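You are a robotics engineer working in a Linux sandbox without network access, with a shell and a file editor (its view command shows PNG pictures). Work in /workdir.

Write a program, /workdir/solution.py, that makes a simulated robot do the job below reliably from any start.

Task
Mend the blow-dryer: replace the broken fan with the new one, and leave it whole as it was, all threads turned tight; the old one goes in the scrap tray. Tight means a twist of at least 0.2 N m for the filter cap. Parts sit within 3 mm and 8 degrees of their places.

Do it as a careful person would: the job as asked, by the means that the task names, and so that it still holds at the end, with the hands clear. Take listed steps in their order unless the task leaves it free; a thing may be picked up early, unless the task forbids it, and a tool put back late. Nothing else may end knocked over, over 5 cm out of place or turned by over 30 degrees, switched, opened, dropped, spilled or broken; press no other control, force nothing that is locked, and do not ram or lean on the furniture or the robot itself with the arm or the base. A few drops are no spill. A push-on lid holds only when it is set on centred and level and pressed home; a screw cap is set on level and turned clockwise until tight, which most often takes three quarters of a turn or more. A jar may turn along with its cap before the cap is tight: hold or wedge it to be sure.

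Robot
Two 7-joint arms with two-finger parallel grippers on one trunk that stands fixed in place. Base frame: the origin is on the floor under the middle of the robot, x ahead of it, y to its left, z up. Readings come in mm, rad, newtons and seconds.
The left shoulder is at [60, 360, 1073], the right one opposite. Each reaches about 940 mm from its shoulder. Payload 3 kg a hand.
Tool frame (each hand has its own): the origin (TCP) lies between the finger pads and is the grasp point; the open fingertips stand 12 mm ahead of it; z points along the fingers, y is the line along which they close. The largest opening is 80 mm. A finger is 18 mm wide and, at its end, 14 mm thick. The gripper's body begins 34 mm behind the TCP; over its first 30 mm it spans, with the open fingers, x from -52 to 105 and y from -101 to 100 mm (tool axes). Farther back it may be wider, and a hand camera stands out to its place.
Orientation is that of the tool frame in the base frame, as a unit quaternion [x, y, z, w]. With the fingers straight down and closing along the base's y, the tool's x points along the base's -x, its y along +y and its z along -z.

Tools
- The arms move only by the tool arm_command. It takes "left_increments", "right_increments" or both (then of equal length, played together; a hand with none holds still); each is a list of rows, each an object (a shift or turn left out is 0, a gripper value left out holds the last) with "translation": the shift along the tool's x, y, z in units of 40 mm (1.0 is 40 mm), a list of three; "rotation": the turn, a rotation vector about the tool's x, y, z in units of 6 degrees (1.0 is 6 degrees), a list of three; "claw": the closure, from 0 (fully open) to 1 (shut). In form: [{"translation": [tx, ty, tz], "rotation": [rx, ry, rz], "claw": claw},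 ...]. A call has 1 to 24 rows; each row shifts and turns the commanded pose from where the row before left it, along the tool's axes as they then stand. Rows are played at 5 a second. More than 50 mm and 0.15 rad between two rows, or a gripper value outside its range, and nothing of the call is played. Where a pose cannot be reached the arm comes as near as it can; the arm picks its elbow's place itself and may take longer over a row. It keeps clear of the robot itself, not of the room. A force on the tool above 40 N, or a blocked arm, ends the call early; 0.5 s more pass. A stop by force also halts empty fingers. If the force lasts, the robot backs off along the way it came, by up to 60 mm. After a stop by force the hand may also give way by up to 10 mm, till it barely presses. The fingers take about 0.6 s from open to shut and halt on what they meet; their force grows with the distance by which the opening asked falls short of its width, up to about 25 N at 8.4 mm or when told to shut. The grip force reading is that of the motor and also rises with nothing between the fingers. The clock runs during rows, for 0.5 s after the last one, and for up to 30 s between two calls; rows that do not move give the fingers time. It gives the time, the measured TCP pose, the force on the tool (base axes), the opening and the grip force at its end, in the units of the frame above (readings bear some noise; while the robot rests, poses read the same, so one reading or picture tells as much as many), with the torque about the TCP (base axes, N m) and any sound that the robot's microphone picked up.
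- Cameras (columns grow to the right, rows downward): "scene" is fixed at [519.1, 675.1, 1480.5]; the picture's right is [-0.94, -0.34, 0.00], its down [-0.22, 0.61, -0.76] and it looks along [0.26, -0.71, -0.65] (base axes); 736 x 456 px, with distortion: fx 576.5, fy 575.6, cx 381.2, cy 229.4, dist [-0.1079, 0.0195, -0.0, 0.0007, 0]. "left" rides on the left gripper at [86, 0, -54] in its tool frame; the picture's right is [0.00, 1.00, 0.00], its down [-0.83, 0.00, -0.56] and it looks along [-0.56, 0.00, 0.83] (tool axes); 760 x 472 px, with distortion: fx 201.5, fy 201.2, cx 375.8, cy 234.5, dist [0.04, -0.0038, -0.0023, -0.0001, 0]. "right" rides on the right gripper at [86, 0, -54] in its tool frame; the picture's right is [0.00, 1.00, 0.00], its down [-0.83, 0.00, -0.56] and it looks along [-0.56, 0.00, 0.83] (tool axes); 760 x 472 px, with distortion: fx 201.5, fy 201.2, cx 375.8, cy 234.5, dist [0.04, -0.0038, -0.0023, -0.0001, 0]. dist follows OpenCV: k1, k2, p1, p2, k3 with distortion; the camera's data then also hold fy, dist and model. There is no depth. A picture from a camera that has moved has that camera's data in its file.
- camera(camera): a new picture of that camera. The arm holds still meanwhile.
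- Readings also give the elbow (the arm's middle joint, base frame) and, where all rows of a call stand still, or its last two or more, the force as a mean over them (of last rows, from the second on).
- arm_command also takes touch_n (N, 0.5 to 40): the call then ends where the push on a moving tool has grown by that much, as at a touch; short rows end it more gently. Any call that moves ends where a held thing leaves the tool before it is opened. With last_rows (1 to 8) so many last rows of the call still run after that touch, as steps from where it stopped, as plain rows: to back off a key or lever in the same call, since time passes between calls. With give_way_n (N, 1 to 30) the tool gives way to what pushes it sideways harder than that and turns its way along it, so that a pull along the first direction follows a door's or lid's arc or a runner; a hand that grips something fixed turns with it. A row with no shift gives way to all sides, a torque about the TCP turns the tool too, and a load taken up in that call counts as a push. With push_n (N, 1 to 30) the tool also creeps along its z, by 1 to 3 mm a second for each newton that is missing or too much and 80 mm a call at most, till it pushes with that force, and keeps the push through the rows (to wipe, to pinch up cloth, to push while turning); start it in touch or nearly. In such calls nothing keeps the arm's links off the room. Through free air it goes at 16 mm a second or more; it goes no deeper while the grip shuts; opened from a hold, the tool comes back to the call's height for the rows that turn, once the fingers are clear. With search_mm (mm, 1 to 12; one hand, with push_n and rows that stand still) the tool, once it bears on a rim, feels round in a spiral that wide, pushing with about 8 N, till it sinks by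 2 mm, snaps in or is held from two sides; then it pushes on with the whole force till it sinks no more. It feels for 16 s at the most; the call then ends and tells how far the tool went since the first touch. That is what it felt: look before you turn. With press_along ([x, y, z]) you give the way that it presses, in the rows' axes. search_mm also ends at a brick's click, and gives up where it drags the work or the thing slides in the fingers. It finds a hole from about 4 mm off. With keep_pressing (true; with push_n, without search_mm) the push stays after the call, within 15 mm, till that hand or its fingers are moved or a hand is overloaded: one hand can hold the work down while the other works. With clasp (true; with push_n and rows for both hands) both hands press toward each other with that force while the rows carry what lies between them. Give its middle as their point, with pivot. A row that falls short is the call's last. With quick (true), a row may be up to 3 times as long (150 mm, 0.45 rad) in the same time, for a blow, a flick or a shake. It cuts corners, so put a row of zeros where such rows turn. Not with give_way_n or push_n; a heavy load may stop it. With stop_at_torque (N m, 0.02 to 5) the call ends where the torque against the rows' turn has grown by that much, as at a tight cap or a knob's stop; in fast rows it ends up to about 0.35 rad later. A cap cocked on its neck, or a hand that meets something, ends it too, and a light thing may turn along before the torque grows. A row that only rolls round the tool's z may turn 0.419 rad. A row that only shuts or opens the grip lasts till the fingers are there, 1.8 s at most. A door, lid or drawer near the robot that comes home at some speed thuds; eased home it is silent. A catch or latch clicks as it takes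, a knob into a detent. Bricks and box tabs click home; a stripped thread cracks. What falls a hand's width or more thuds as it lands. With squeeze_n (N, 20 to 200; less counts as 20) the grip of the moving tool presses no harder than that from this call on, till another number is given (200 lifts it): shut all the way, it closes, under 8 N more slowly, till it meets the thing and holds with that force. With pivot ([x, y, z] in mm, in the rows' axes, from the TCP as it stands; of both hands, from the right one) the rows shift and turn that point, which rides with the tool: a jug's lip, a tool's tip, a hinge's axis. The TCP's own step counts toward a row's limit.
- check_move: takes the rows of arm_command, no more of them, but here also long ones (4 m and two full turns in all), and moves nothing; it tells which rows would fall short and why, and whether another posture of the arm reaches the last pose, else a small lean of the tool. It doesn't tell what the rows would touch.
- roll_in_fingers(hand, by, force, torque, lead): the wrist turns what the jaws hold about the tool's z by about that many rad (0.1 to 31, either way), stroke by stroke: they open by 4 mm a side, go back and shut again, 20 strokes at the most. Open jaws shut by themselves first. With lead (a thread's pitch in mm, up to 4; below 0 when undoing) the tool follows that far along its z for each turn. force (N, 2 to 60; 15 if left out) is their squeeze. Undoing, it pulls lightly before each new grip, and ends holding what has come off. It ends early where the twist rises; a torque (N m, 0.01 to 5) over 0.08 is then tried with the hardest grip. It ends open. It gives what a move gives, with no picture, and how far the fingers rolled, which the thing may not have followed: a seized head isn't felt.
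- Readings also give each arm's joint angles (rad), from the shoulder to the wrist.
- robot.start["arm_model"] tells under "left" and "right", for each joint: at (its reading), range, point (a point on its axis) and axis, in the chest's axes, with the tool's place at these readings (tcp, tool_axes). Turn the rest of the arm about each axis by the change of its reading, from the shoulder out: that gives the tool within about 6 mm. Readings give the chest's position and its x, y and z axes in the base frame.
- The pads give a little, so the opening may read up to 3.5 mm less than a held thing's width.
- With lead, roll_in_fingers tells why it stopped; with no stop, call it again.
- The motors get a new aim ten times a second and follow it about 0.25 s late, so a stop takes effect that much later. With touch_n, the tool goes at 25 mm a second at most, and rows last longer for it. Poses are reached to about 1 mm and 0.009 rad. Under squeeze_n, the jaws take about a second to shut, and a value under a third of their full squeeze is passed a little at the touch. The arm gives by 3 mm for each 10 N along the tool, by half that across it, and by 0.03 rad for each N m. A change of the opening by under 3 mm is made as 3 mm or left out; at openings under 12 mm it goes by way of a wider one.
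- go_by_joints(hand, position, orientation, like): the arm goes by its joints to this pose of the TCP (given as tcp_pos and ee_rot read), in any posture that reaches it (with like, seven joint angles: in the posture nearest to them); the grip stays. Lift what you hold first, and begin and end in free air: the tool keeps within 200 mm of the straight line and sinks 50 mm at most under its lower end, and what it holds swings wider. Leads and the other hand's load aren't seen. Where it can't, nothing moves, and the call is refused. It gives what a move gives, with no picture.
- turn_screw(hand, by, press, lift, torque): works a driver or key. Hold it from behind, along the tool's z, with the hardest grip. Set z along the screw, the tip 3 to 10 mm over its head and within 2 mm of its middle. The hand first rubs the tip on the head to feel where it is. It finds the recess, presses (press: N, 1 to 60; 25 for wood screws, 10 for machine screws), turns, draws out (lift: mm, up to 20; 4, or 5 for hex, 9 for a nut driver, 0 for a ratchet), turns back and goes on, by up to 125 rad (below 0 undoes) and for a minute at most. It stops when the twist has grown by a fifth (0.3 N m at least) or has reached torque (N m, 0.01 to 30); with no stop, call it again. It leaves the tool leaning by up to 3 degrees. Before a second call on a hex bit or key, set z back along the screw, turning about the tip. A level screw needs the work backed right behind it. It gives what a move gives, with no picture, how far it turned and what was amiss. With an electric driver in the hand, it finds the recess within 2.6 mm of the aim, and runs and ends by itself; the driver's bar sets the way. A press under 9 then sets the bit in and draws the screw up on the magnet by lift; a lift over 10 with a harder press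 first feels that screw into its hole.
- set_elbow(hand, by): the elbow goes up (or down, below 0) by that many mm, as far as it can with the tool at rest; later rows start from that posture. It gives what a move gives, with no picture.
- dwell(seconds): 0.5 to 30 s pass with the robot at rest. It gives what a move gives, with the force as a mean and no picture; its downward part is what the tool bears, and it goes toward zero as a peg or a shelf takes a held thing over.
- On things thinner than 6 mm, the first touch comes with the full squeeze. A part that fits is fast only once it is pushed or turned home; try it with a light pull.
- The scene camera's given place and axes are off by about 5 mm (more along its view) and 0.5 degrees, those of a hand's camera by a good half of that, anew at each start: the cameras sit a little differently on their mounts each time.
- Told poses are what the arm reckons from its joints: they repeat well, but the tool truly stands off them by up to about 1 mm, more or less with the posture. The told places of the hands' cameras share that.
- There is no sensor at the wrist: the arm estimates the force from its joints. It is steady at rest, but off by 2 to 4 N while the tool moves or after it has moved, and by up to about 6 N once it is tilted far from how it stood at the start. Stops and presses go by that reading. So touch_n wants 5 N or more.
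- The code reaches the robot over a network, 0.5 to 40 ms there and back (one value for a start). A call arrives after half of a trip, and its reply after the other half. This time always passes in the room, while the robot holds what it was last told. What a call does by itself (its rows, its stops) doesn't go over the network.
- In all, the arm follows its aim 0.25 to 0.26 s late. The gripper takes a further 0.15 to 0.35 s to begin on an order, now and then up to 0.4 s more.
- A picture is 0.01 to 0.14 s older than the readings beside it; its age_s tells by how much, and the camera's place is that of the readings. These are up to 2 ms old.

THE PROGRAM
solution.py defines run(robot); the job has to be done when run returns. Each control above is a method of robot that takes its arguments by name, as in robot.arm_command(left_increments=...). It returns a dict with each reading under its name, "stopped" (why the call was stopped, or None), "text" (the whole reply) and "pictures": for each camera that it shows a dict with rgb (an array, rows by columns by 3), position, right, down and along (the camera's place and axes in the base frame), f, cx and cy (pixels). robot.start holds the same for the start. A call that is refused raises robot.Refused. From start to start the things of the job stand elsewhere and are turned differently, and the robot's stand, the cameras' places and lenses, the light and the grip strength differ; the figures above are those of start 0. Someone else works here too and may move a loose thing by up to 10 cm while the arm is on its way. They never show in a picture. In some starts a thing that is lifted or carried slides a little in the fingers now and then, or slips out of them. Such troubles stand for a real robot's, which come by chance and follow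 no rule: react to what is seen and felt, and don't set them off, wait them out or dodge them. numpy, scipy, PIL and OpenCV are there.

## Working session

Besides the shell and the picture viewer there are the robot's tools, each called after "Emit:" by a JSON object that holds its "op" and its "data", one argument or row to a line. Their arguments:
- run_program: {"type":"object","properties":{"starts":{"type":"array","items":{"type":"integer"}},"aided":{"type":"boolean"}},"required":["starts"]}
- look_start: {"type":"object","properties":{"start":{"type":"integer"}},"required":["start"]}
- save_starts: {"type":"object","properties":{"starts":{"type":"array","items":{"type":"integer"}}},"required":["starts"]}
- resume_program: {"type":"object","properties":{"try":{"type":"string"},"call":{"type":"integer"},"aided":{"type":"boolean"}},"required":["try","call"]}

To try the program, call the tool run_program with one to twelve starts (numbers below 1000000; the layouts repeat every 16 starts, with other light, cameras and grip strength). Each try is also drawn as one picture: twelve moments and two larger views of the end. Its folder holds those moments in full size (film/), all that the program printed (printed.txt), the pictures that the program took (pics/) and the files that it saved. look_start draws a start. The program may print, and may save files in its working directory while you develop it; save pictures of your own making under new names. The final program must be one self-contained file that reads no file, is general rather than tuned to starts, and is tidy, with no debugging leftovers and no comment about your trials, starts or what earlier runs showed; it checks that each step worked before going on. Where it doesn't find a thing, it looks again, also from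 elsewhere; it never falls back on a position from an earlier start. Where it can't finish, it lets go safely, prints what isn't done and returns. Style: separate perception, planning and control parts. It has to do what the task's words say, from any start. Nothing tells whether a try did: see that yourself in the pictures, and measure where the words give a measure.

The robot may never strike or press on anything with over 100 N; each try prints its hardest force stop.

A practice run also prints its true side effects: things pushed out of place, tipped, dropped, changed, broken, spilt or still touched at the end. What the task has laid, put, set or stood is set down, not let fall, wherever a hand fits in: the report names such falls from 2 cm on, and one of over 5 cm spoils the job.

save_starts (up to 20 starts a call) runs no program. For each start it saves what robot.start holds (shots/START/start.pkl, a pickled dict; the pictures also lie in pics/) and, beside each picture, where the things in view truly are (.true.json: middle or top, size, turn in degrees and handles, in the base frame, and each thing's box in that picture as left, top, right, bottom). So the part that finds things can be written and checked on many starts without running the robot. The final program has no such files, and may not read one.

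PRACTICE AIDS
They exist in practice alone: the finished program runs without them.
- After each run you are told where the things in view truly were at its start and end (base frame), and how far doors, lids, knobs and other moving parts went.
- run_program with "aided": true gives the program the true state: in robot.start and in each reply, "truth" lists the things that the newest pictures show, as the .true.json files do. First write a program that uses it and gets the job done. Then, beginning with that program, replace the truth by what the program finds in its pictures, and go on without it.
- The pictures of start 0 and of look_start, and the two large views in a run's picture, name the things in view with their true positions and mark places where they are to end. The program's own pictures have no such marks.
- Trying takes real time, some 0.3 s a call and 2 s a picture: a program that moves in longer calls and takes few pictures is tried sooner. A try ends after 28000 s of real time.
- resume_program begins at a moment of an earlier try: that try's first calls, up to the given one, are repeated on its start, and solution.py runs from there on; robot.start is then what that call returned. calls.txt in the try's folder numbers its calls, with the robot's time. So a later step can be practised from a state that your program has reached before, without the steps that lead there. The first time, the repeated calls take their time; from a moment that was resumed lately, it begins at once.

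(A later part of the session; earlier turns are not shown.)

Emit:
{"op": "run_program", "data": {
  "starts": [1],
  "aided": true
}}

```text
start 1: the program ran to its end; ended at 310 s after 179 calls; force stops 0; side effects: none; picture: runs/017_start1/film.png
truly, at the start (base frame, mm): new fan middle [709.0, 174.0, 752.0], turned -117.0 degrees; filter cap middle [728.0, 12.0, 884.0], turned -25.0 degrees; scrap tray top [758.0, -118.0, 744.0], turned -90.0 degrees; little pot middle [613.0, -256.0, 753.0], turned -90.0 degrees; little funnel middle [703.0, -216.0, 762.0], turned -90.0 degrees; little pot middle [613.0, -336.0, 753.0], turned -90.0 degrees; square lotion bottle middle [708.0, -283.0, 779.0], turned -82.0 degrees; cord inlet middle [596.0, 255.0, 750.0], turned -90.0 degrees; capacitor middle [588.0, 335.0, 750.0], turned -90.0 degrees; blow-dryer body middle [750.0, 58.0, 813.0], turned -25.0 degrees; square shampoo bottle middle [788.0, -216.0, 779.0], turned -82.0 degrees; scrap tray middle [758.0, -118.0, 753.0], turned -90.0 degrees; top shell middle [730.0, 298.0, 763.0], turned -90.0 degrees; square spray bottle middle [788.0, -283.0, 779.0], turned -82.0 degrees; switch block middle [596.0, 407.0, 750.0], turned -90.0 degrees; cold shot button middle [666.0, 407.0, 750.0], turned -90.0 degrees
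truly, at the end (base frame, mm): lint basket middle [729.0, 13.0, 883.0], turned -25.0 degrees; filter cap middle [728.0, 13.0, 884.0], turned -26.0 degrees; broken fan middle [759.0, -117.0, 756.0], turned -137.0 degrees; scrap tray top [759.0, -118.0, 744.0], turned -90.0 degrees; capacitor middle [588.0, 335.0, 750.0], turned -90.0 degrees; little pot middle [613.0, -336.0, 753.0], turned -90.0 degrees; cord inlet middle [596.0, 255.0, 750.0], turned -90.0 degrees; little pot middle [613.0, -256.0, 753.0], turned -90.0 degrees; pot lid middle [613.0, -506.0, 746.0], turned -90.0 degrees; cold shot button middle [666.0, 407.0, 750.0], turned -90.0 degrees; square lotion bottle middle [708.0, -283.0, 779.0], turned -82.0 degrees; bottom shell middle [690.0, 493.0, 771.0], turned -90.0 degrees; kit caddy middle [738.0, -421.0, 754.0], turned -90.0 degrees; little funnel middle [703.0, -216.0, 762.0], turned -90.0 degrees; top shell middle [730.0, 298.0, 763.0], turned -90.0 degrees; bottle cap middle [708.0, -556.0, 748.0], turned -90.0 degrees
t inhand [-0.3 -0.7 -9.1] tilt 1 gap 45.4
57 park True [-0.4  0.7  0. ]
69 hold True [ 0.8 -0.3  0.4] [0.7 0.1 2.3]
70     [-1.7  0.4 12.1]
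71 Pose(point=array([728.        ,  12.        , 898.42048132]), yaw=70, lean=15)
77 gripped_old inhand [  0.4   1.4 -14.9] tilt 0 gap 12.9
78    | ['heard: pop']
78 pulled [-0.3 -0.1 32.2] [ 0.4 -1.  -2.1] [-1.4  0.  11.9]
79 lifted_old inhand [  0.3   1.1 -14.6] tilt 1 gap 12.9
84 Pose(point=array([ 758.        , -118.        ,  773.79693352]), yaw=-40, lean=8)
86 tray_high inhand [ -0.6   0.1 -15.2] tilt 8 gap 12.9
88 tray_low inhand [ -0.5   0.5 -14.7] tilt 8 gap 12.9
89 tray True [-0.2  0.5 -0.9]
103 fetch new fan Pose(point=array([709. , 174. , 765.5]), yaw=-75, lean=0)
108 picked_fan inhand [  0.6   0.  -12.6] tilt 1 gap 13.0
110 raised_fan inhand [  0.3   0.9 -12.7] tilt 1 gap 13.0
112 over_fan inhand [ -0.7   0.7 -12.2] tilt 0 gap 13.0
114 insert fan [0 0] True 0.4
115 inserted_fan inhand [ -0.2   0.4 -12.9] tilt 0 gap 13.0
116    press 3.8 0.3
117    press 7.3 0.3
118    press 9.9 0.2
119    press 13.1 0.1
120    press 16.3 0.1
121    | ['heard: snap']
121    press 17.6 -0.8
122     4.9
125 {'name': 'new fan', 'centre': [729.0, 12.0, 883.0], 'size': [39.0, 39.0, 24.0], 'yaw': -113.0, 'tilt': 0, 'foot_top_z': [871.0, 895.0]}
130 fetch lint basket Pose(point=array([612. , -78. , 768.5]), yaw=0, lean=0)
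139 picked_basket inhand [ 0.7 -0.4 -9.3] tilt 0 gap 45.4
141 raised_basket inhand [-0.2 -1.1 -8.3] tilt 0 gap 45.4
143 over_basket inhand [ 0.9 -0.7 -8.5] tilt 0 gap 45.4
149 insert basket [0 0] True 0.0
150 inserted_basket inhand [ 0.5 -0.6 -8.5] tilt 1 gap 45.4
153 {'name': 'lint basket', 'centre': [728.0, 12.0, 883.0], 'size': [46.0, 46.0, 38.0], 'yaw': -25.0, 'tilt': 0, 'foot_top_z': [864.0, 903.0]}
158 fetch filter cap Pose(point=array([613.,  71., 777.]), yaw=0, lean=0)
163 picked_cap inhand [  0.4  -0.8 -11.3] tilt 0 gap 58.5
165 raised_cap inhand [  0.7  -1.  -11.8] tilt 1 gap 58.5
167 over_cap inhand [  0.5  -0.6 -11.2] tilt 1 gap 58.5
173 insert cap [0 0] True 6.6
174 inserted_cap inhand [  0.   -1.  -11.6] tilt 0 gap 58.5
175    | ['fingers rolled: 12.427', 'strokes: 6', 'stopped: the twist at the wrist rose to the torque asked for']
175 tight Pose(point=array([727.8,  14. , 896.6]), yaw=np.float64(-140.99276456152586), lean=np.float64(0.1462158002958568))
178 {'name': 'filter cap', 'centre': [728.0, 13.0, 884.0], 'size': [59.0, 59.0, 52.0], 'yaw': -26.0, 'tilt': 0, 'foot_top_z': [858.0, 910.0]}
DONE
```

Emit:
{"op": "run_program", "data": {
  "starts": [2,3,4,5,6,7,8,9,10,11,12,13],
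  "aided": true
}}

```text
start 2: the program ran to its end; ended at 294 s after 176 calls; force stops 0; side effects: none; picture: runs/018_start2/film.png
truly, at the start (base frame, mm): new fan middle [791.0, 228.0, 752.0], turned -83.0 degrees; filter cap middle [728.0, 62.0, 884.0], turned -25.0 degrees; scrap tray top [758.0, -68.0, 744.0], turned -90.0 degrees; cord inlet middle [596.0, 305.0, 750.0], turned -90.0 degrees; little funnel middle [703.0, -166.0, 762.0], turned -90.0 degrees; little pot middle [613.0, -206.0, 753.0], turned -90.0 degrees; capacitor middle [588.0, 385.0, 750.0], turned -90.0 degrees; square lotion bottle middle [708.0, -233.0, 779.0], turned -82.0 degrees; blow-dryer body middle [750.0, 108.0, 813.0], turned -25.0 degrees; little pot middle [613.0, -286.0, 753.0], turned -90.0 degrees; square shampoo bottle middle [788.0, -166.0, 779.0], turned -82.0 degrees; switch block middle [596.0, 457.0, 750.0], turned -90.0 degrees; scrap tray middle [758.0, -68.0, 753.0], turned -90.0 degrees; top shell middle [730.0, 348.0, 763.0], turned -90.0 degrees; square spray bottle middle [788.0, -233.0, 779.0], turned -82.0 degrees; cold shot button middle [666.0, 457.0, 750.0], turned -90.0 degrees
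truly, at the end (base frame, mm): lint basket middle [729.0, 62.0, 883.0], turned -25.0 degrees; filter cap middle [729.0, 63.0, 884.0], turned -26.0 degrees; broken fan middle [758.0, -66.0, 756.0], turned -139.0 degrees; scrap tray top [759.0, -68.0, 744.0], turned -90.0 degrees; capacitor middle [588.0, 385.0, 750.0], turned -90.0 degrees; cord inlet middle [596.0, 305.0, 750.0], turned -90.0 degrees; pot lid middle [613.0, -456.0, 746.0], turned -90.0 degrees; little pot middle [613.0, -286.0, 753.0], turned -90.0 degrees; cold shot button middle [666.0, 457.0, 750.0], turned -90.0 degrees; little pot middle [613.0, -206.0, 753.0], turned -90.0 degrees; square lotion bottle middle [708.0, -233.0, 779.0], turned -82.0 degrees; kit caddy middle [738.0, -371.0, 754.0], turned -90.0 degrees; top shell middle [730.0, 348.0, 763.0], turned -90.0 degrees; bottle cap middle [708.0, -506.0, 748.0], turned -90.0 degrees; bottom shell middle [690.0, 543.0, 771.0], turned -90.0 degrees; little funnel middle [703.0, -166.0, 762.0], turned -90.0 degrees
.5 -9.5] tilt 1 gap 45.2
56 park True [ 0.2 -0.3  0.1]
68 hold True [-0.2  0.4  0.8] [-1.8  0.3  0. ]
69     [-3.6  0.6 10.4]
70 Pose(point=array([728.        ,  62.        , 898.42048132]), yaw=70, lean=15)
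76 gripped_old inhand [  0.8   0.3 -15.2] tilt 0 gap 13.2
77    | ['heard: pop']
77 pulled [ 0.   0.2 31.4] [-0.6 -0.5  0.4] [-3.7  0.  11.1]
78 lifted_old inhand [  0.    0.8 -14.8] tilt 1 gap 12.8
83 Pose(point=array([758.        , -68.        , 773.79693352]), yaw=-40, lean=8)
85 tray_high inhand [ -1.1  -0.1 -15.2] tilt 8 gap 13.2
87 tray_low inhand [ -0.6   0.1 -15.3] tilt 9 gap 13.2
88 tray True [ 0.3  0.4 -0.7]
102 fetch new fan Pose(point=array([791.        , 228.        , 766.88052664]), yaw=40, lean=-10)
111 picked_fan inhand [ -0.2  -1.2 -15.7] tilt 0 gap 12.8
113 raised_fan inhand [ -0.2  -0.7 -15.9] tilt 1 gap 12.8
115 over_fan inhand [ -0.7  -1.2 -15.7] tilt 1 gap 12.8
120 insert fan [0 0] True 2.3
121 inserted_fan inhand [ -1.2  -0.8 -16.2] tilt 0 gap 12.8
122    press 2.9 2.2
123    press 6.6 2.1
124    press 8.9 2.0
125    press 13.6 2.0
126    press 16.4 1.9
127    | ['heard: snap']
127    press 17.5 0.9
128     4.6
131 {'name': 'new fan', 'centre': [729.0, 62.0, 883.0], 'size': [39.0, 39.0, 24.0], 'yaw': -83.0, 'tilt': 0, 'foot_top_z': [871.0, 895.0]}
136 fetch lint basket Pose(point=array([614. , -29. , 768.5]), yaw=0, lean=0)
141 picked_basket inhand [-0.1 -0.8 -8.7] tilt 0 gap 45.2
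143 raised_basket inhand [-0.7 -1.  -8.2] tilt 0 gap 45.2
145 over_basket inhand [ 0. -1. -8.] tilt 0 gap 45.2
150 insert basket [0 0] True -0.9
151 inserted_basket inhand [-0.5 -0.2 -8.6] tilt 0 gap 45.2
154 {'name': 'lint basket', 'centre': [728.0, 63.0, 883.0], 'size': [46.0, 46.0, 38.0], 'yaw': -26.0, 'tilt': 0, 'foot_top_z': [864.0, 903.0]}
159 fetch filter cap Pose(point=array([614., 122., 777.]), yaw=0, lean=0)
164 picked_cap inhand [ -0.6  -0.9 -10.7] tilt 0 gap 58.4
166 raised_cap inhand [ -0.6  -0.8 -10.3] tilt 0 gap 58.4
168 over_cap inhand [ -0.8  -0.9 -10.5] tilt 0 gap 58.4
170 insert cap [0 0] True 6.0
171 inserted_cap inhand [ -0.7  -0.6 -11. ] tilt 0 gap 58.4
172    | ['fingers rolled: 12.427', 'strokes: 6', 'stopped: the twist at the wrist rose to the torque asked for']
172 tight Pose(point=array([727.4,  63.9, 896.6]), yaw=np.float64(-138.6708255041918), lean=np.float64(0.5641108768671326))
175 {'name': 'filter cap', 'centre': [729.0, 63.0, 884.0], 'size': [59.0, 59.0, 52.0], 'yaw': -26.0, 'tilt': 0, 'foot_top_z': [858.0, 910.0]}
DONE

start 3: the program ran to its end; ended at 304 s after 178 calls; force stops 0; side effects: none; picture: runs/018_start3/film.png
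truly, at the start (base frame, mm): lint basket middle [778.0, 12.0, 883.0], turned -25.0 degrees; new fan middle [680.0, 128.0, 752.0], turned -111.0 degrees; filter cap middle [778.0, 12.0, 884.0], turned -25.0 degrees; scrap tray top [808.0, -118.0, 744.0], turned -90.0 degrees; little pot middle [663.0, -256.0, 753.0], turned -90.0 degrees; cord inlet middle [646.0, 255.0, 750.0], turned -90.0 degrees; square lotion bottle middle [758.0, -283.0, 779.0], turned -82.0 degrees; little pot middle [663.0, -336.0, 753.0], turned -90.0 degrees; little funnel middle [753.0, -216.0, 762.0], turned -90.0 degrees; capacitor middle [638.0, 335.0, 750.0], turned -90.0 degrees; blow-dryer body middle [800.0, 58.0, 813.0], turned -25.0 degrees; top shell middle [780.0, 298.0, 763.0], turned -90.0 degrees; square spray bottle middle [838.0, -283.0, 779.0], turned -82.0 degrees; square shampoo bottle middle [838.0, -216.0, 779.0], turned -82.0 degrees; switch block middle [646.0, 406.0, 750.0], turned -90.0 degrees; cold shot button middle [716.0, 406.0, 750.0], turned -90.0 degrees
truly, at the end (base frame, mm): lint basket middle [778.0, 13.0, 883.0], turned -64.0 degrees; filter cap middle [778.0, 12.0, 884.0], turned -26.0 degrees; broken fan middle [809.0, -118.0, 756.0], turned -138.0 degrees; scrap tray top [810.0, -119.0, 744.0], turned -90.0 degrees; capacitor middle [638.0, 335.0, 750.0], turned -90.0 degrees; switch block middle [646.0, 406.0, 750.0], turned -90.0 degrees; little pot middle [663.0, -336.0, 753.0], turned -90.0 degrees; cord inlet middle [646.0, 255.0, 750.0], turned -90.0 degrees; little pot middle [663.0, -256.0, 753.0], turned -90.0 degrees; pot lid middle [663.0, -506.0, 746.0], turned -90.0 degrees; cold shot button middle [716.0, 406.0, 750.0],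 turned -90.0 degrees; square lotion bottle middle [758.0, -283.0, 779.0], turned -82.0 degrees; bottom shell middle [740.0, 493.0, 771.0], turned -90.0 degrees; little funnel middle [753.0, -216.0, 762.0], turned -90.0 degrees; kit caddy middle [788.0, -421.0, 754.0], turned -90.0 degrees; top shell middle [780.0, 298.0, 763.0], turned -90.0 degrees
 [0.9 0.1 1.1] [ 1.1  1.  -1. ]
63     [-0.9  0.8  7.3]
64 Pose(point=array([778.        ,  12.        , 898.42048132]), yaw=70, lean=15)
70 gripped_old inhand [  0.2   1.1 -16.5] tilt 0 gap 12.4
71    | ['heard: pop']
71 pulled [ 0.1  0.6 32.8] [-1.1 -0.6 -1.4] [1.3 0.3 6.7]
72 lifted_old inhand [ -0.1   0.4 -16.2] tilt 1 gap 12.4
77 Pose(point=array([ 808.        , -118.        ,  773.79693352]), yaw=-40, lean=8)
79 tray_high inhand [ -0.8   0.5 -16.3] tilt 8 gap 12.4
81 tray_low inhand [ -0.4   1.1 -16.4] tilt 8 gap 12.4
82 tray True [0.  0.2 0. ]
96 MOVED new fan [-4. 24.  0.]
99 MOVED new fan [-7. 41.  0.]
104 fetch new fan Pose(point=array([669. , 193. , 765.5]), yaw=40, lean=0)
110 picked_fan inhand [  0.8   0.5 -13.7] tilt 1 gap 12.8
112 raised_fan inhand [  0.3   0.2 -13.4] tilt 0 gap 12.8
114 over_fan inhand [  0.7   0.1 -13.2] tilt 0 gap 12.8
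116 insert fan [0 0] True 1.4
117 inserted_fan inhand [  0.5   0.2 -13.9] tilt 0 gap 12.8
118    press 4.7 1.3
119    press 7.3 1.2
120    press 10.7 1.2
121    press 13.5 1.3
122    press 16.0 1.1
123    press 19.5 1.0
124    | ['heard: snap']
124    press 21.0 -0.2
125     7.8
128 {'name': 'new fan', 'centre': [779.0, 13.0, 883.0], 'size': [39.0, 39.0, 24.0], 'yaw': -107.0, 'tilt': 0, 'foot_top_z': [871.0, 895.0]}
133 fetch lint basket Pose(point=array([ 674. , -128. ,  768.5]), yaw=-30, lean=0)
142 picked_basket inhand [-0.1  0.2 -9.8] tilt 0 gap 44.8
144 raised_basket inhand [-0.2  0.2 -9.2] tilt 0 gap 44.8
146 over_basket inhand [-0.2 -0.4 -8.4] tilt 0 gap 44.8
149 insert basket [0 0] True 0.4
150 inserted_basket inhand [-0.8  0.4 -9.9] tilt 0 gap 44.8
153 {'name': 'lint basket', 'centre': [778.0, 13.0, 883.0], 'size': [46.0, 46.0, 38.0], 'yaw': -64.0, 'tilt': 0, 'foot_top_z': [864.0, 903.0]}
158 fetch filter cap Pose(point=array([653., -29., 777.]), yaw=0, lean=0)
166 picked_cap inhand [ -0.8  -0.1 -10.9] tilt 0 gap 58.4
168 raised_cap inhand [  0.1  -0.2 -11. ] tilt 0 gap 58.4
170 over_cap inhand [ -0.3  -0.5 -10.6] tilt 0 gap 58.4
172 insert cap [0 0] True 6.1
173 inserted_cap inhand [ -0.5  -0.1 -11.1] tilt 0 gap 58.4
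174    | ['fingers rolled: 12.549', 'strokes: 6', 'stopped: the twist at the wrist rose to the torque asked for']
174 tight Pose(point=array([777.2,  12.9, 895. ]), yaw=np.float64(-135.48430035140737), lean=np.float64(-1.0406829461135352))
177 {'name': 'filter cap', 'centre': [778.0, 12.0, 884.0], 'size': [59.0, 59.0, 52.0], 'yaw': -26.0, 'tilt': 0, 'foot_top_z': [858.0, 910.0]}
DONE

start 4: the program ran to its end; ended at 216 s after 141 calls; force stops 0; side effects: none; picture: runs/018_start4/film.png
truly, at the start (base frame, mm): lint basket middle [728.0, -38.0, 883.0], turned -25.0 degrees; new fan middle [594.0, 69.0, 752.0], turned -91.0 degrees; filter cap middle [728.0, -38.0, 884.0], turned -25.0 degrees; scrap tray top [758.0, -168.0, 744.0], turned -90.0 degrees; capacitor middle [588.0, 285.0, 750.0], turned -90.0 degrees; cord inlet middle [596.0, 205.0, 750.0], turned -90.0 degrees; top shell middle [730.0, 248.0, 763.0], turned -90.0 degrees; cold shot button middle [666.0, 357.0, 750.0], turned -90.0 degrees; switch block middle [596.0, 357.0, 750.0], turned -90.0 degrees; bottom shell middle [690.0, 443.0, 771.0], turned -90.0 degrees; blow-dryer body middle [750.0, 8.0, 813.0], turned -25.0 degrees; little pot middle [613.0, -306.0, 753.0], turned -90.0 degrees; travel dryer leaflet middle [935.0, 445.0, 873.0], turned -90.0 degrees; little funnel middle [703.0, -266.0, 762.0], turned -90.0 degrees; little pot middle [613.0, -386.0, 753.0], turned -90.0 degrees
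truly, at the end (base frame, mm): lint basket middle [684.0, 102.0, 759.0], turned -65.0 degrees; new fan middle [729.0, -37.0, 883.0], turned -91.0 degrees; filter cap middle [604.0, -79.0, 766.0], turned 154.0 degrees; broken fan middle [759.0, -168.0, 756.0], turned -138.0 degrees; scrap tray top [759.0, -168.0, 744.0], turned -90.0 degrees; cord inlet middle [596.0, 205.0, 750.0], turned -90.0 degrees; blow-dryer body middle [750.0, 9.0, 813.0], turned -25.0 degrees; top shell middle [730.0, 248.0, 763.0], turned -90.0 degrees; capacitor middle [588.0, 285.0, 750.0], turned -90.0 degrees; cold shot button middle [666.0, 357.0, 750.0], turned -90.0 degrees; switch block middle [596.0, 357.0, 750.0], turned -90.0 degrees; scrap tray middle [759.0, -168.0, 753.0], turned -90.0 degrees; dryer repair leaflet middle [939.0, -35.0, 873.0], turned -91.0 degrees; bottom shell middle [690.0, 443.0, 771.0], turned -90.0 degrees; little funnel middle [703.0, -266.0, 762.0], turned -90.0 degrees; square shampoo bottle middle [788.0, -266.0, 779.0], turned -82.0 degrees
26 gripped_cap inhand [  0.3   0.3 -10.4] tilt 0 gap 58.5
27    | ['fingers rolled: -13.439', 'strokes: 5', 'stopped: it has come off its thread and is still held']
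27 cap off Pose(point=array([728.7, -36.4, 906.9]), yaw=np.float64(230.41514857822912), lean=np.float64(0.195173714594202)) 58.7
29 lifted_cap inhand [ -0.4  -0.9 -11.5] tilt 1 gap 58.5
33 carried_cap inhand [  0.4   0.1 -11.2] tilt 0 gap 58.5
34 park True [0.8 0.5 0.8]
49 gripped_basket inhand [ 1.2  0.3 -8.7] tilt 0 gap 45.2
51 lifted_basket inhand [ 0.   0.  -8.3] tilt 1 gap 45.2
54 carried_basket inhand [-0.1 -0.6 -7.5] tilt 1 gap 45.2
55 park True [ 0.3  0.1 -0.9]
68 hold True [0.9 0.1 0.9] [-0.3 -0.3  1.3]
69     [-2.1  0.   9.6]
70 Pose(point=array([728.        , -38.        , 898.42048132]), yaw=70, lean=15)
76 gripped_old inhand [  0.9   1.2 -16.6] tilt 0 gap 12.6
77    | ['heard: pop']
77 pulled [-0.1  0.2 32.5] [ 0.  -1.4 -2.5] [ 0.  -1.1  9.1]
78 lifted_old inhand [  0.1   0.8 -15.9] tilt 0 gap 12.4
83 Pose(point=array([ 758.        , -168.        ,  773.79693352]), yaw=-40, lean=8)
85 tray_high inhand [ -0.3   0.5 -16.1] tilt 7 gap 12.4
87 tray_low inhand [ -0.2   0.8 -16.1] tilt 7 gap 12.8
88 tray True [ 0.2 -0.5  0.4]
102 fetch new fan Pose(point=array([594. ,  69. , 765.5]), yaw=0, lean=0)
110 picked_fan inhand [  0.2  -0.1 -13.2] tilt 0 gap 12.9
112 raised_fan inhand [ -0.4   0.3 -13.7] tilt 1 gap 12.9
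114 over_fan inhand [ -0.6   0.  -13.6] tilt 0 gap 12.9
120 insert fan [0 0] True 1.3
121 inserted_fan inhand [  0.5  -0.4 -13.8] tilt 0 gap 12.9
122    press 4.4 1.2
123    press 7.1 1.1
124    press 9.2 1.1
125    press 12.0 1.0
126    press 15.3 0.9
127    press 18.1 0.8
128    | ['heard: snap']
128    press 19.8 0.3
129     5.1
132 {'name': 'new fan', 'centre': [729.0, -37.0, 883.0], 'size': [39.0, 39.0, 24.0], 'yaw': -91.0, 'tilt': 0, 'foot_top_z': [871.0, 895.0]}
137 fetch lint basket Pose(point=array([684. , 102. , 768.5]), yaw=-15, lean=0)
TROUBLE touched [-0.9  0.2  4.9]
left Pose(point=array([ 482.3,  380.9, 1051.2]), yaw=np.float64(-0.2289529452497617), lean=np.float64(-0.2289534068143998)) 80.1
right Pose(point=array([683.1, 102.2, 773.4]), yaw=np.float64(-15.06056629208275), lean=np.float64(-0.030046117092909243)) 66.0

start 5: the program ran to its end; ended at 304 s after 184 calls; force stops 0; side effects: none; picture: runs/018_start5/film.png
truly, at the start (base frame, mm): new fan middle [646.0, 103.0, 752.0], turned -80.0 degrees; filter cap middle [778.0, 62.0, 884.0], turned -25.0 degrees; scrap tray top [808.0, -68.0, 744.0], turned -90.0 degrees; cord inlet middle [646.0, 305.0, 750.0], turned -90.0 degrees; blow-dryer body middle [800.0, 108.0, 813.0], turned -25.0 degrees; capacitor middle [638.0, 385.0, 750.0], turned -90.0 degrees; top shell middle [780.0, 348.0, 763.0], turned -90.0 degrees; switch block middle [646.0, 457.0, 750.0], turned -90.0 degrees; little pot middle [663.0, -206.0, 753.0], turned -90.0 degrees; little pot middle [663.0, -286.0, 753.0], turned -90.0 degrees; cold shot button middle [716.0, 457.0, 750.0], turned -90.0 degrees; square lotion bottle middle [758.0, -233.0, 779.0], turned -82.0 degrees; little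 funnel middle [753.0, -166.0, 762.0], turned -90.0 degrees
truly, at the end (base frame, mm): lint basket middle [778.0, 63.0, 883.0], turned -23.0 degrees; filter cap middle [779.0, 62.0, 884.0], turned -27.0 degrees; broken fan middle [805.0, -74.0, 756.0], turned -36.0 degrees; scrap tray top [808.0, -68.0, 744.0], turned -90.0 degrees; capacitor middle [638.0, 385.0, 750.0], turned -90.0 degrees; cord inlet middle [646.0, 305.0, 750.0], turned -90.0 degrees; switch block middle [646.0, 457.0, 750.0], turned -90.0 degrees; pot lid middle [663.0, -456.0, 746.0], turned -90.0 degrees; little pot middle [663.0, -286.0, 753.0], turned -90.0 degrees; cold shot button middle [716.0, 457.0, 750.0], turned -90.0 degrees; little pot middle [663.0, -206.0, 753.0], turned -90.0 degrees; square lotion bottle middle [758.0, -233.0, 779.0], turned -82.0 degrees; kit caddy middle [788.0, -371.0, 754.0], turned -90.0 degrees; bottle cap middle [758.0, -506.0, 748.0], turned -90.0 degrees; bottom shell middle [740.0, 543.0, 771.0], turned -90.0 degrees; top shell middle [780.0, 348.0, 763.0], turned -90.0 degrees
_basket inhand [ 0.5 -0.4 -9.1] tilt 0 gap 45.2
54 park True [-0.2  0.7  0. ]
66 hold True [0.4 0.7 1.1] [-0.7 -2.5  1.2]
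67     [-2.2 -2.7  9.9]
68 Pose(point=array([778.       ,  62.       , 898.9976656]), yaw=70, lean=22)
74 gripped_old inhand [  0.6   0.6 -16.1] tilt 0 gap 12.8
75    | ['heard: pop']
75 pulled [-0.1  1.1 31.3] [-0.2  1.6 -2. ] [-1.8 -1.8  9.6]
76 lifted_old inhand [  1.1  -0.1 -16.3] tilt 0 gap 12.8
81 Pose(point=array([808.        , -68.        , 776.71514256]), yaw=60, lean=8)
83 tray_high inhand [ -0.8  -2.2 -15.9] tilt 14 gap 12.8
85 tray_low inhand [ -0.8  -3.2 -15.5] tilt 14 gap 12.8
86 tray True [-0.1 -0.5 -0.3]
100 fetch new fan Pose(point=array([646. , 103. , 765.5]), yaw=-25, lean=0)
109 picked_fan inhand [  0.1   0.3 -13.6] tilt 0 gap 12.9
111 raised_fan inhand [  0.5   0.1 -12.8] tilt 0 gap 12.9
113 over_fan inhand [ -0.6   0.1 -12.9] tilt 1 gap 12.9
119 insert fan [0 0] True 1.1
120 inserted_fan inhand [ -0.2  -0.1 -13.6] tilt 0 gap 12.9
121    press 3.2 1.0
122    press 6.4 1.0
123    press 9.7 1.0
124    press 11.8 0.9
125    press 15.5 1.3
126    | ['heard: snap']
126    press 17.8 0.1
127     4.8
130 {'name': 'new fan', 'centre': [779.0, 62.0, 883.0], 'size': [39.0, 39.0, 24.0], 'yaw': -81.0, 'tilt': 0, 'foot_top_z': [871.0, 895.0]}
135 fetch lint basket Pose(point=array([703. , 192. , 768.5]), yaw=0, lean=0)
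144 picked_basket inhand [-1.3  0.5 -8.5] tilt 0 gap 45.2
146 raised_basket inhand [-0.9  0.3 -7.9] tilt 0 gap 45.2
148 over_basket inhand [-1.  -0.2 -8.2] tilt 0 gap 45.2
152 insert basket [0 0] True -1.0
153 inserted_basket inhand [-0.6 -0.4 -8.5] tilt 0 gap 45.2
156 {'name': 'lint basket', 'centre': [779.0, 62.0, 883.0], 'size': [46.0, 46.0, 38.0], 'yaw': -25.0, 'tilt': 0, 'foot_top_z': [864.0, 903.0]}
161 fetch filter cap Pose(point=array([663., -18., 777.]), yaw=0, lean=0)
170 picked_cap inhand [  0.    0.1 -10.8] tilt 0 gap 58.3
172 raised_cap inhand [ -0.3  -0.4 -10.3] tilt 1 gap 58.3
174 over_cap inhand [ -0.3  -0.7 -10.6] tilt 0 gap 58.3
178 insert cap [0 0] True 6.0
179 inserted_cap inhand [  0.3   0.2 -11. ] tilt 0 gap 58.3
180    | ['fingers rolled: 12.706', 'strokes: 6', 'stopped: the twist at the wrist rose to the torque asked for']
180 tight Pose(point=array([777.3,  61.9, 896.9]), yaw=np.float64(-153.1779831982592), lean=np.float64(0.05829569014054152))
183 {'name': 'filter cap', 'centre': [779.0, 62.0, 884.0], 'size': [59.0, 59.0, 52.0], 'yaw': -27.0, 'tilt': 0, 'foot_top_z': [858.0, 910.0]}
DONE

start 6: the program ran to its end; ended at 302 s after 178 calls; force stops 0; side effects: none; picture: runs/018_start6/film.png
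truly, at the start (base frame, mm): new fan middle [574.0, 135.0, 752.0], turned -119.0 degrees; filter cap middle [728.0, 12.0, 884.0], turned -25.0 degrees; scrap tray top [758.0, -118.0, 744.0], turned -90.0 degrees; little funnel middle [703.0, -216.0, 762.0], turned -90.0 degrees; square lotion bottle middle [708.0, -283.0, 779.0], turned -82.0 degrees; little pot middle [613.0, -256.0, 753.0], turned -90.0 degrees; cord inlet middle [596.0, 255.0, 750.0], turned -90.0 degrees; square shampoo bottle middle [788.0, -216.0, 779.0], turned -82.0 degrees; square spray bottle middle [788.0, -283.0, 779.0], turned -82.0 degrees; little pot middle [613.0, -336.0, 753.0], turned -90.0 degrees; capacitor middle [588.0, 335.0, 750.0], turned -90.0 degrees; scrap tray middle [758.0, -118.0, 753.0], turned -90.0 degrees; blow-dryer body middle [750.0, 58.0, 813.0], turned -25.0 degrees; kit caddy middle [738.0, -421.0, 754.0], turned -90.0 degrees; switch block middle [596.0, 407.0, 750.0], turned -90.0 degrees; top shell middle [730.0, 298.0, 763.0], turned -90.0 degrees
truly, at the end (base frame, mm): lint basket middle [728.0, 13.0, 883.0], turned -65.0 degrees; filter cap middle [728.0, 12.0, 884.0], turned -26.0 degrees; broken fan middle [758.0, -117.0, 756.0], turned -138.0 degrees; scrap tray top [760.0, -119.0, 744.0], turned -90.0 degrees; capacitor middle [588.0, 335.0, 750.0], turned -90.0 degrees; switch block middle [596.0, 407.0, 750.0], turned -90.0 degrees; little pot middle [613.0, -336.0, 753.0], turned -90.0 degrees; cord inlet middle [596.0, 255.0, 750.0], turned -90.0 degrees; little pot middle [613.0, -256.0, 753.0], turned -90.0 degrees; pot lid middle [613.0, -506.0, 746.0], turned -90.0 degrees; cold shot button middle [666.0, 406.0, 750.0], turned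 -90.0 degrees; square lotion bottle middle [708.0, -283.0, 779.0], turned -82.0 degrees; bottom shell middle [690.0, 493.0, 771.0], turned -90.0 degrees; kit caddy middle [738.0, -421.0, 754.0], turned -90.0 degrees; little funnel middle [703.0, -216.0, 762.0], turned -90.0 degrees; top shell middle [730.0, 298.0, 763.0], turned -90.0 degrees
tilt 0 gap 45.4
54 park True [ 0.9  0.2 -0.5]
66 hold True [ 0.1 -0.   1.1] [ 1.   1.5 -1.3]
67     [1.1 0.2 8.2]
68 Pose(point=array([728.        ,  12.        , 898.42048132]), yaw=70, lean=15)
74 gripped_old inhand [  1.    1.7 -14.7] tilt 0 gap 13.0
75    | ['heard: pop']
75 pulled [ 0.   0.2 31.3] [ 0.4  1.  -1.2] [0.4 1.6 8.4]
76 lifted_old inhand [  1.    0.8 -14.7] tilt 2 gap 13.2
81 Pose(point=array([ 758.        , -118.        ,  773.79693352]), yaw=-40, lean=8)
83 tray_high inhand [ -0.5   0.3 -14.8] tilt 9 gap 13.2
85 tray_low inhand [ -0.6   0.9 -14.4] tilt 9 gap 13.2
86 tray True [-0.2  0.8 -1.2]
100 fetch new fan Pose(point=array([574. , 135. , 765.5]), yaw=0, lean=0)
109 picked_fan inhand [ -0.5  -0.5 -13. ] tilt 1 gap 13.2
111 raised_fan inhand [ -1.2  -1.  -12.8] tilt 0 gap 13.2
113 over_fan inhand [ -0.8  -1.  -13. ] tilt 0 gap 13.2
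119 insert fan [0 0] True 0.8
120 inserted_fan inhand [ -1.1  -0.1 -13.3] tilt 0 gap 13.2
121    press 4.1 0.7
122    press 8.2 0.6
123    press 10.3 0.6
124    press 13.3 0.5
125    press 17.0 0.5
126    press 19.3 0.2
127    | ['heard: snap']
127    press 18.5 -0.9
128     7.1
131 {'name': 'new fan', 'centre': [729.0, 12.0, 883.0], 'size': [39.0, 39.0, 24.0], 'yaw': -120.0, 'tilt': 0, 'foot_top_z': [871.0, 895.0]}
136 fetch lint basket Pose(point=array([673. , 153. , 768.5]), yaw=-10, lean=0)
145 picked_basket inhand [  0.1  -0.9 -10. ] tilt 0 gap 44.8
147 raised_basket inhand [-0.4 -0.4 -9.2] tilt 0 gap 44.8
149 over_basket inhand [-0.6 -0.5 -9.5] tilt 0 gap 44.8
152 insert basket [0 0] True 0.5
153 inserted_basket inhand [  0.1  -0.2 -10. ] tilt 0 gap 44.8
156 {'name': 'lint basket', 'centre': [729.0, 12.0, 883.0], 'size': [46.0, 46.0, 38.0], 'yaw': -65.0, 'tilt': 0, 'foot_top_z': [864.0, 903.0]}
161 fetch filter cap Pose(point=array([604., -29., 777.]), yaw=0, lean=0)
166 picked_cap inhand [  0.3  -0.9 -11.4] tilt 0 gap 58.6
168 raised_cap inhand [ -0.3  -0.2 -11.5] tilt 0 gap 58.6
170 over_cap inhand [ -0.3  -0.6 -11.7] tilt 0 gap 58.6
172 insert cap [0 0] True 6.4
173 inserted_cap inhand [  0.   -0.3 -11.4] tilt 0 gap 58.6
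174    | ['fingers rolled: 12.444', 'strokes: 6', 'stopped: the twist at the wrist rose to the torque asked for']
174 tight Pose(point=array([726.8,  14.6, 898.1]), yaw=np.float64(-141.97251672465845), lean=np.float64(-0.321176740008298))
177 {'name': 'filter cap', 'centre': [728.0, 12.0, 884.0], 'size': [59.0, 59.0, 52.0], 'yaw': -26.0, 'tilt': 0, 'foot_top_z': [858.0, 910.0]}
DONE

start 7: the program ran to its end; ended at 297 s after 168 calls; force stops 0; side effects: none; picture: runs/018_start7/film.png
truly, at the start (base frame, mm): lint basket middle [728.0, 12.0, 883.0], turned -25.0 degrees; new fan middle [739.0, 185.0, 752.0], turned -92.0 degrees; filter cap middle [728.0, 12.0, 884.0], turned -25.0 degrees; scrap tray top [758.0, -118.0, 744.0], turned -90.0 degrees; square lotion bottle middle [708.0, -283.0, 779.0], turned -82.0 degrees; little pot middle [613.0, -256.0, 753.0], turned -90.0 degrees; little funnel middle [703.0, -216.0, 762.0], turned -90.0 degrees; little pot middle [613.0, -336.0, 753.0], turned -90.0 degrees; square spray bottle middle [788.0, -283.0, 779.0], turned -82.0 degrees; cord inlet middle [596.0, 255.0, 750.0], turned -90.0 degrees; square shampoo bottle middle [788.0, -216.0, 779.0], turned -82.0 degrees; capacitor middle [588.0, 335.0, 750.0], turned -90.0 degrees; kit caddy middle [738.0, -421.0, 754.0], turned -90.0 degrees; scrap tray middle [758.0, -118.0, 753.0], turned -90.0 degrees; switch block middle [596.0, 407.0, 750.0], turned -90.0 degrees; pot lid middle [613.0, -506.0, 746.0], turned -90.0 degrees
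truly, at the end (base frame, mm): lint basket middle [728.0, 12.0, 883.0], turned -25.0 degrees; filter cap middle [728.0, 13.0, 884.0], turned -26.0 degrees; broken fan middle [758.0, -117.0, 756.0], turned -137.0 degrees; scrap tray top [761.0, -119.0, 744.0], turned -90.0 degrees; capacitor middle [588.0, 335.0, 750.0], turned -90.0 degrees; little pot middle [613.0, -336.0, 753.0], turned -90.0 degrees; cord inlet middle [596.0, 255.0, 750.0], turned -90.0 degrees; little pot middle [613.0, -256.0, 753.0], turned -90.0 degrees; pot lid middle [613.0, -506.0, 746.0], turned -90.0 degrees; cold shot button middle [666.0, 406.0, 750.0], turned -90.0 degrees; square lotion bottle middle [708.0, -283.0, 779.0], turned -82.0 degrees; bottom shell middle [690.0, 493.0, 771.0], turned -90.0 degrees; little funnel middle [703.0, -216.0, 762.0], turned -90.0 degrees; kit caddy middle [738.0, -421.0, 754.0], turned -90.0 degrees; top shell middle [730.0, 298.0, 763.0], turned -90.0 degrees; bottle cap middle [708.0, -556.0, 748.0], turned -90.0 degrees
et inhand [ 0.1 -0.2 -9.3] tilt 0 gap 45.4
51 park True [ 1.  -0.2  0.5]
63 hold True [0.7 0.3 0.9] [ 0.6 -0.7  0.3]
64     [-0.4  0.1  9.4]
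65 Pose(point=array([728.        ,  12.        , 898.42048132]), yaw=70, lean=15)
71 gripped_old inhand [  0.2   1.4 -15.5] tilt 0 gap 12.8
72    | ['heard: pop']
72 pulled [-0.3 -0.2 32. ] [ 2.5 -0.1 -1.2] [-0.3 -0.2  9.1]
73 lifted_old inhand [  0.3   1.2 -15.4] tilt 2 gap 12.8
78 Pose(point=array([ 758.        , -118.        ,  773.79693352]), yaw=-40, lean=8)
80 tray_high inhand [ -0.7   0.9 -15.6] tilt 9 gap 12.8
82 tray_low inhand [ -0.9   1.3 -15. ] tilt 9 gap 12.8
83 tray True [-0.3  0.9 -1. ]
97 fetch new fan Pose(point=array([739. , 185. , 765.5]), yaw=-90, lean=0)
102 picked_fan inhand [  0.9  -0.1 -13.5] tilt 1 gap 13.1
104 raised_fan inhand [  0.3  -0.1 -13. ] tilt 1 gap 13.1
106 over_fan inhand [  0.6  -0.6 -13.1] tilt 1 gap 13.1
109 insert fan [0 0] True 1.0
110 inserted_fan inhand [  1.    0.2 -12.5] tilt 1 gap 13.1
111    press 3.5 0.9
112    press 6.5 0.8
113    press 9.6 0.7
114    press 12.7 0.6
115    press 16.2 0.5
116    | ['heard: snap']
116    press 17.5 -0.5
117     4.2
120 {'name': 'new fan', 'centre': [729.0, 13.0, 883.0], 'size': [39.0, 39.0, 24.0], 'yaw': -92.0, 'tilt': 0, 'foot_top_z': [871.0, 895.0]}
125 fetch lint basket Pose(point=array([614. , -78. , 768.5]), yaw=0, lean=0)
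130 picked_basket inhand [ 0.1  0.8 -9.9] tilt 0 gap 45.4
132 raised_basket inhand [ 0.6  0.3 -9.3] tilt 1 gap 45.4
134 over_basket inhand [-0.3  0.1 -9.2] tilt 0 gap 45.4
138 insert basket [0 0] True 0.4
139 inserted_basket inhand [-0.4  0.4 -9.9] tilt 0 gap 45.4
142 {'name': 'lint basket', 'centre': [729.0, 12.0, 883.0], 'size': [46.0, 46.0, 38.0], 'yaw': -24.0, 'tilt': 0, 'foot_top_z': [864.0, 903.0]}
147 fetch filter cap Pose(point=array([613.,  73., 777.]), yaw=0, lean=0)
156 picked_cap inhand [  1.6  -0.1 -11.1] tilt 0 gap 58.7
158 raised_cap inhand [  1.    0.  -11.3] tilt 1 gap 58.7
160 over_cap inhand [  1.3   0.7 -10.9] tilt 0 gap 58.7
162 insert cap [0 0] True 6.3
163 inserted_cap inhand [  1.2   0.  -11.3] tilt 0 gap 58.7
164    | ['fingers rolled: 12.444', 'strokes: 6', 'stopped: the twist at the wrist rose to the torque asked for']
164 tight Pose(point=array([726.6,  13.2, 895.9]), yaw=np.float64(-143.0203329885284), lean=np.float64(-0.14578460024904652))
167 {'name': 'filter cap', 'centre': [728.0, 13.0, 884.0], 'size': [59.0, 59.0, 52.0], 'yaw': -26.0, 'tilt': 0, 'foot_top_z': [858.0, 910.0]}
DONE

start 8: the program ran to its end; ended at 300 s after 172 calls; force stops 0; side effects: none; picture: runs/018_start8/film.png
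truly, at the start (base frame, mm): new fan middle [618.0, 129.0, 752.0], turned -77.0 degrees; filter cap middle [728.0, 12.0, 884.0], turned -25.0 degrees; scrap tray top [758.0, -118.0, 744.0], turned -90.0 degrees; little pot middle [613.0, -256.0, 753.0], turned -90.0 degrees; cord inlet middle [596.0, 255.0, 750.0], turned -90.0 degrees; capacitor middle [588.0, 335.0, 750.0], turned -90.0 degrees; little pot middle [613.0, -336.0, 753.0], turned -90.0 degrees; little funnel middle [703.0, -216.0, 762.0], turned -90.0 degrees; square lotion bottle middle [708.0, -283.0, 779.0], turned -82.0 degrees; blow-dryer body middle [750.0, 58.0, 813.0], turned -25.0 degrees; top shell middle [730.0, 298.0, 763.0], turned -90.0 degrees; switch block middle [596.0, 407.0, 750.0], turned -90.0 degrees; cold shot button middle [666.0, 406.0, 750.0], turned -90.0 degrees; square shampoo bottle middle [788.0, -216.0, 779.0], turned -82.0 degrees; square spray bottle middle [788.0, -283.0, 779.0], turned -82.0 degrees; scrap tray middle [758.0, -118.0, 753.0], turned -90.0 degrees
truly, at the end (base frame, mm): lint basket middle [729.0, 12.0, 883.0], turned -64.0 degrees; filter cap middle [728.0, 12.0, 884.0], turned -26.0 degrees; broken fan middle [758.0, -117.0, 756.0], turned -136.0 degrees; scrap tray top [759.0, -118.0, 744.0], turned -90.0 degrees; capacitor middle [588.0, 335.0, 750.0], turned -90.0 degrees; little pot middle [613.0, -336.0, 753.0], turned -90.0 degrees; cord inlet middle [596.0, 255.0, 750.0], turned -90.0 degrees; little pot middle [613.0, -256.0, 753.0], turned -90.0 degrees; cold shot button middle [666.0, 406.0, 750.0], turned -90.0 degrees; pot lid middle [613.0, -506.0, 746.0], turned -90.0 degrees; square lotion bottle middle [708.0, -283.0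, 779.0], turned -82.0 degrees; bottom shell middle [690.0, 493.0, 771.0], turned -90.0 degrees; little funnel middle [703.0, -216.0, 762.0], turned -90.0 degrees; kit caddy middle [738.0, -421.0, 754.0], turned -90.0 degrees; top shell middle [730.0, 298.0, 763.0], turned -90.0 degrees; bottle cap middle [708.0, -556.0, 748.0], turned -90.0 degrees
[ 1.7 -1.5 -8.4] tilt 0 gap 45.2
54 park True [-0.3  0.  -0.4]
66 hold True [ 0.1 -0.2  0.9] [ 2.8 -1.1 -2.1]
67     [ 0.6 -0.7  7.6]
68 Pose(point=array([728.        ,  12.        , 898.42048132]), yaw=70, lean=15)
74 gripped_old inhand [  0.6   1.1 -14.7] tilt 0 gap 12.8
75    | ['heard: pop']
75 pulled [ 0.7  1.5 31.3] [ 0.1 -0.1 -0.2] [ 0.5 -1.2  7.4]
76 lifted_old inhand [  0.3   0.5 -14.7] tilt 0 gap 12.8
81 Pose(point=array([ 758.        , -118.        ,  773.79693352]), yaw=-40, lean=8)
83 tray_high inhand [ -1.    0.  -14.8] tilt 7 gap 12.8
85 tray_low inhand [ -0.1   0.3 -15.3] tilt 7 gap 12.8
86 tray True [ 0.2  0.7 -1. ]
100 fetch new fan Pose(point=array([618. , 129. , 765.5]), yaw=15, lean=0)
105 picked_fan inhand [ -0.3   0.2 -13.4] tilt 1 gap 12.8
107 raised_fan inhand [  0.1  -0.1 -13.1] tilt 1 gap 12.8
109 over_fan inhand [ -0.1  -0.4 -13. ] tilt 1 gap 12.8
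115 insert fan [0 0] True 1.2
116 inserted_fan inhand [  0.   -0.3 -12.7] tilt 1 gap 12.8
117    press 1.3 1.0
118    press 4.8 0.9
119    press 7.5 0.8
120    press 10.7 0.7
121    press 14.1 0.5
122    | ['heard: snap']
122    press 16.3 -0.1
123     4.6
126 {'name': 'new fan', 'centre': [729.0, 12.0, 883.0], 'size': [39.0, 39.0, 24.0], 'yaw': -77.0, 'tilt': 0, 'foot_top_z': [871.0, 895.0]}
131 fetch lint basket Pose(point=array([ 634. , -129. ,  768.5]), yaw=-25, lean=0)
138 picked_basket inhand [ 0.4  0.1 -9.5] tilt 0 gap 44.9
140 raised_basket inhand [ 0.7 -0.4 -9.4] tilt 0 gap 44.9
142 over_basket inhand [ 0.8  0.2 -8.6] tilt 0 gap 44.9
144 insert basket [0 0] True -0.2
145 inserted_basket inhand [ 0.2  0.1 -9.3] tilt 0 gap 44.9
148 {'name': 'lint basket', 'centre': [729.0, 12.0, 883.0], 'size': [46.0, 46.0, 38.0], 'yaw': -64.0, 'tilt': 0, 'foot_top_z': [864.0, 903.0]}
153 fetch filter cap Pose(point=array([604., -28., 777.]), yaw=0, lean=0)
158 picked_cap inhand [ -0.7   0.4 -11.2] tilt 0 gap 58.3
160 raised_cap inhand [ -1.5   0.2 -10.3] tilt 1 gap 58.3
162 over_cap inhand [ -1.1  -0.5 -11.3] tilt 0 gap 58.3
166 insert cap [0 0] True 6.3
167 inserted_cap inhand [ -1.5   0.5 -11.3] tilt 0 gap 58.3
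168    | ['fingers rolled: 12.444', 'strokes: 6', 'stopped: the twist at the wrist rose to the torque asked for']
168 tight Pose(point=array([726.5,  13.3, 896.2]), yaw=np.float64(-137.29153047488532), lean=np.float64(-0.17178708409003993))
171 {'name': 'filter cap', 'centre': [728.0, 12.0, 884.0], 'size': [59.0, 59.0, 52.0], 'yaw': -26.0, 'tilt': 0, 'foot_top_z': [858.0, 910.0]}
DONE

start 9: the program ran to its end; ended at 307 s after 177 calls; force stops 0; side effects: none; picture: runs/018_start9/film.png
truly, at the start (base frame, mm): new fan middle [645.0, 60.0, 752.0], turned -91.0 degrees; filter cap middle [728.0, 12.0, 884.0], turned -25.0 degrees; scrap tray top [758.0, -118.0, 744.0], turned -90.0 degrees; square lotion bottle middle [708.0, -283.0, 779.0], turned -82.0 degrees; cord inlet middle [596.0, 255.0, 750.0], turned -90.0 degrees; little funnel middle [703.0, -216.0, 762.0], turned -90.0 degrees; little pot middle [613.0, -256.0, 753.0], turned -90.0 degrees; little pot middle [613.0, -336.0, 753.0], turned -90.0 degrees; capacitor middle [588.0, 335.0, 750.0], turned -90.0 degrees; square spray bottle middle [788.0, -283.0, 779.0], turned -82.0 degrees; square shampoo bottle middle [788.0, -216.0, 779.0], turned -82.0 degrees; switch block middle [596.0, 407.0, 750.0], turned -90.0 degrees; blow-dryer body middle [750.0, 58.0, 813.0], turned -25.0 degrees; kit caddy middle [738.0, -421.0, 754.0], turned -90.0 degrees; scrap tray middle [758.0, -118.0, 753.0], turned -90.0 degrees; top shell middle [730.0, 298.0, 763.0], turned -90.0 degrees
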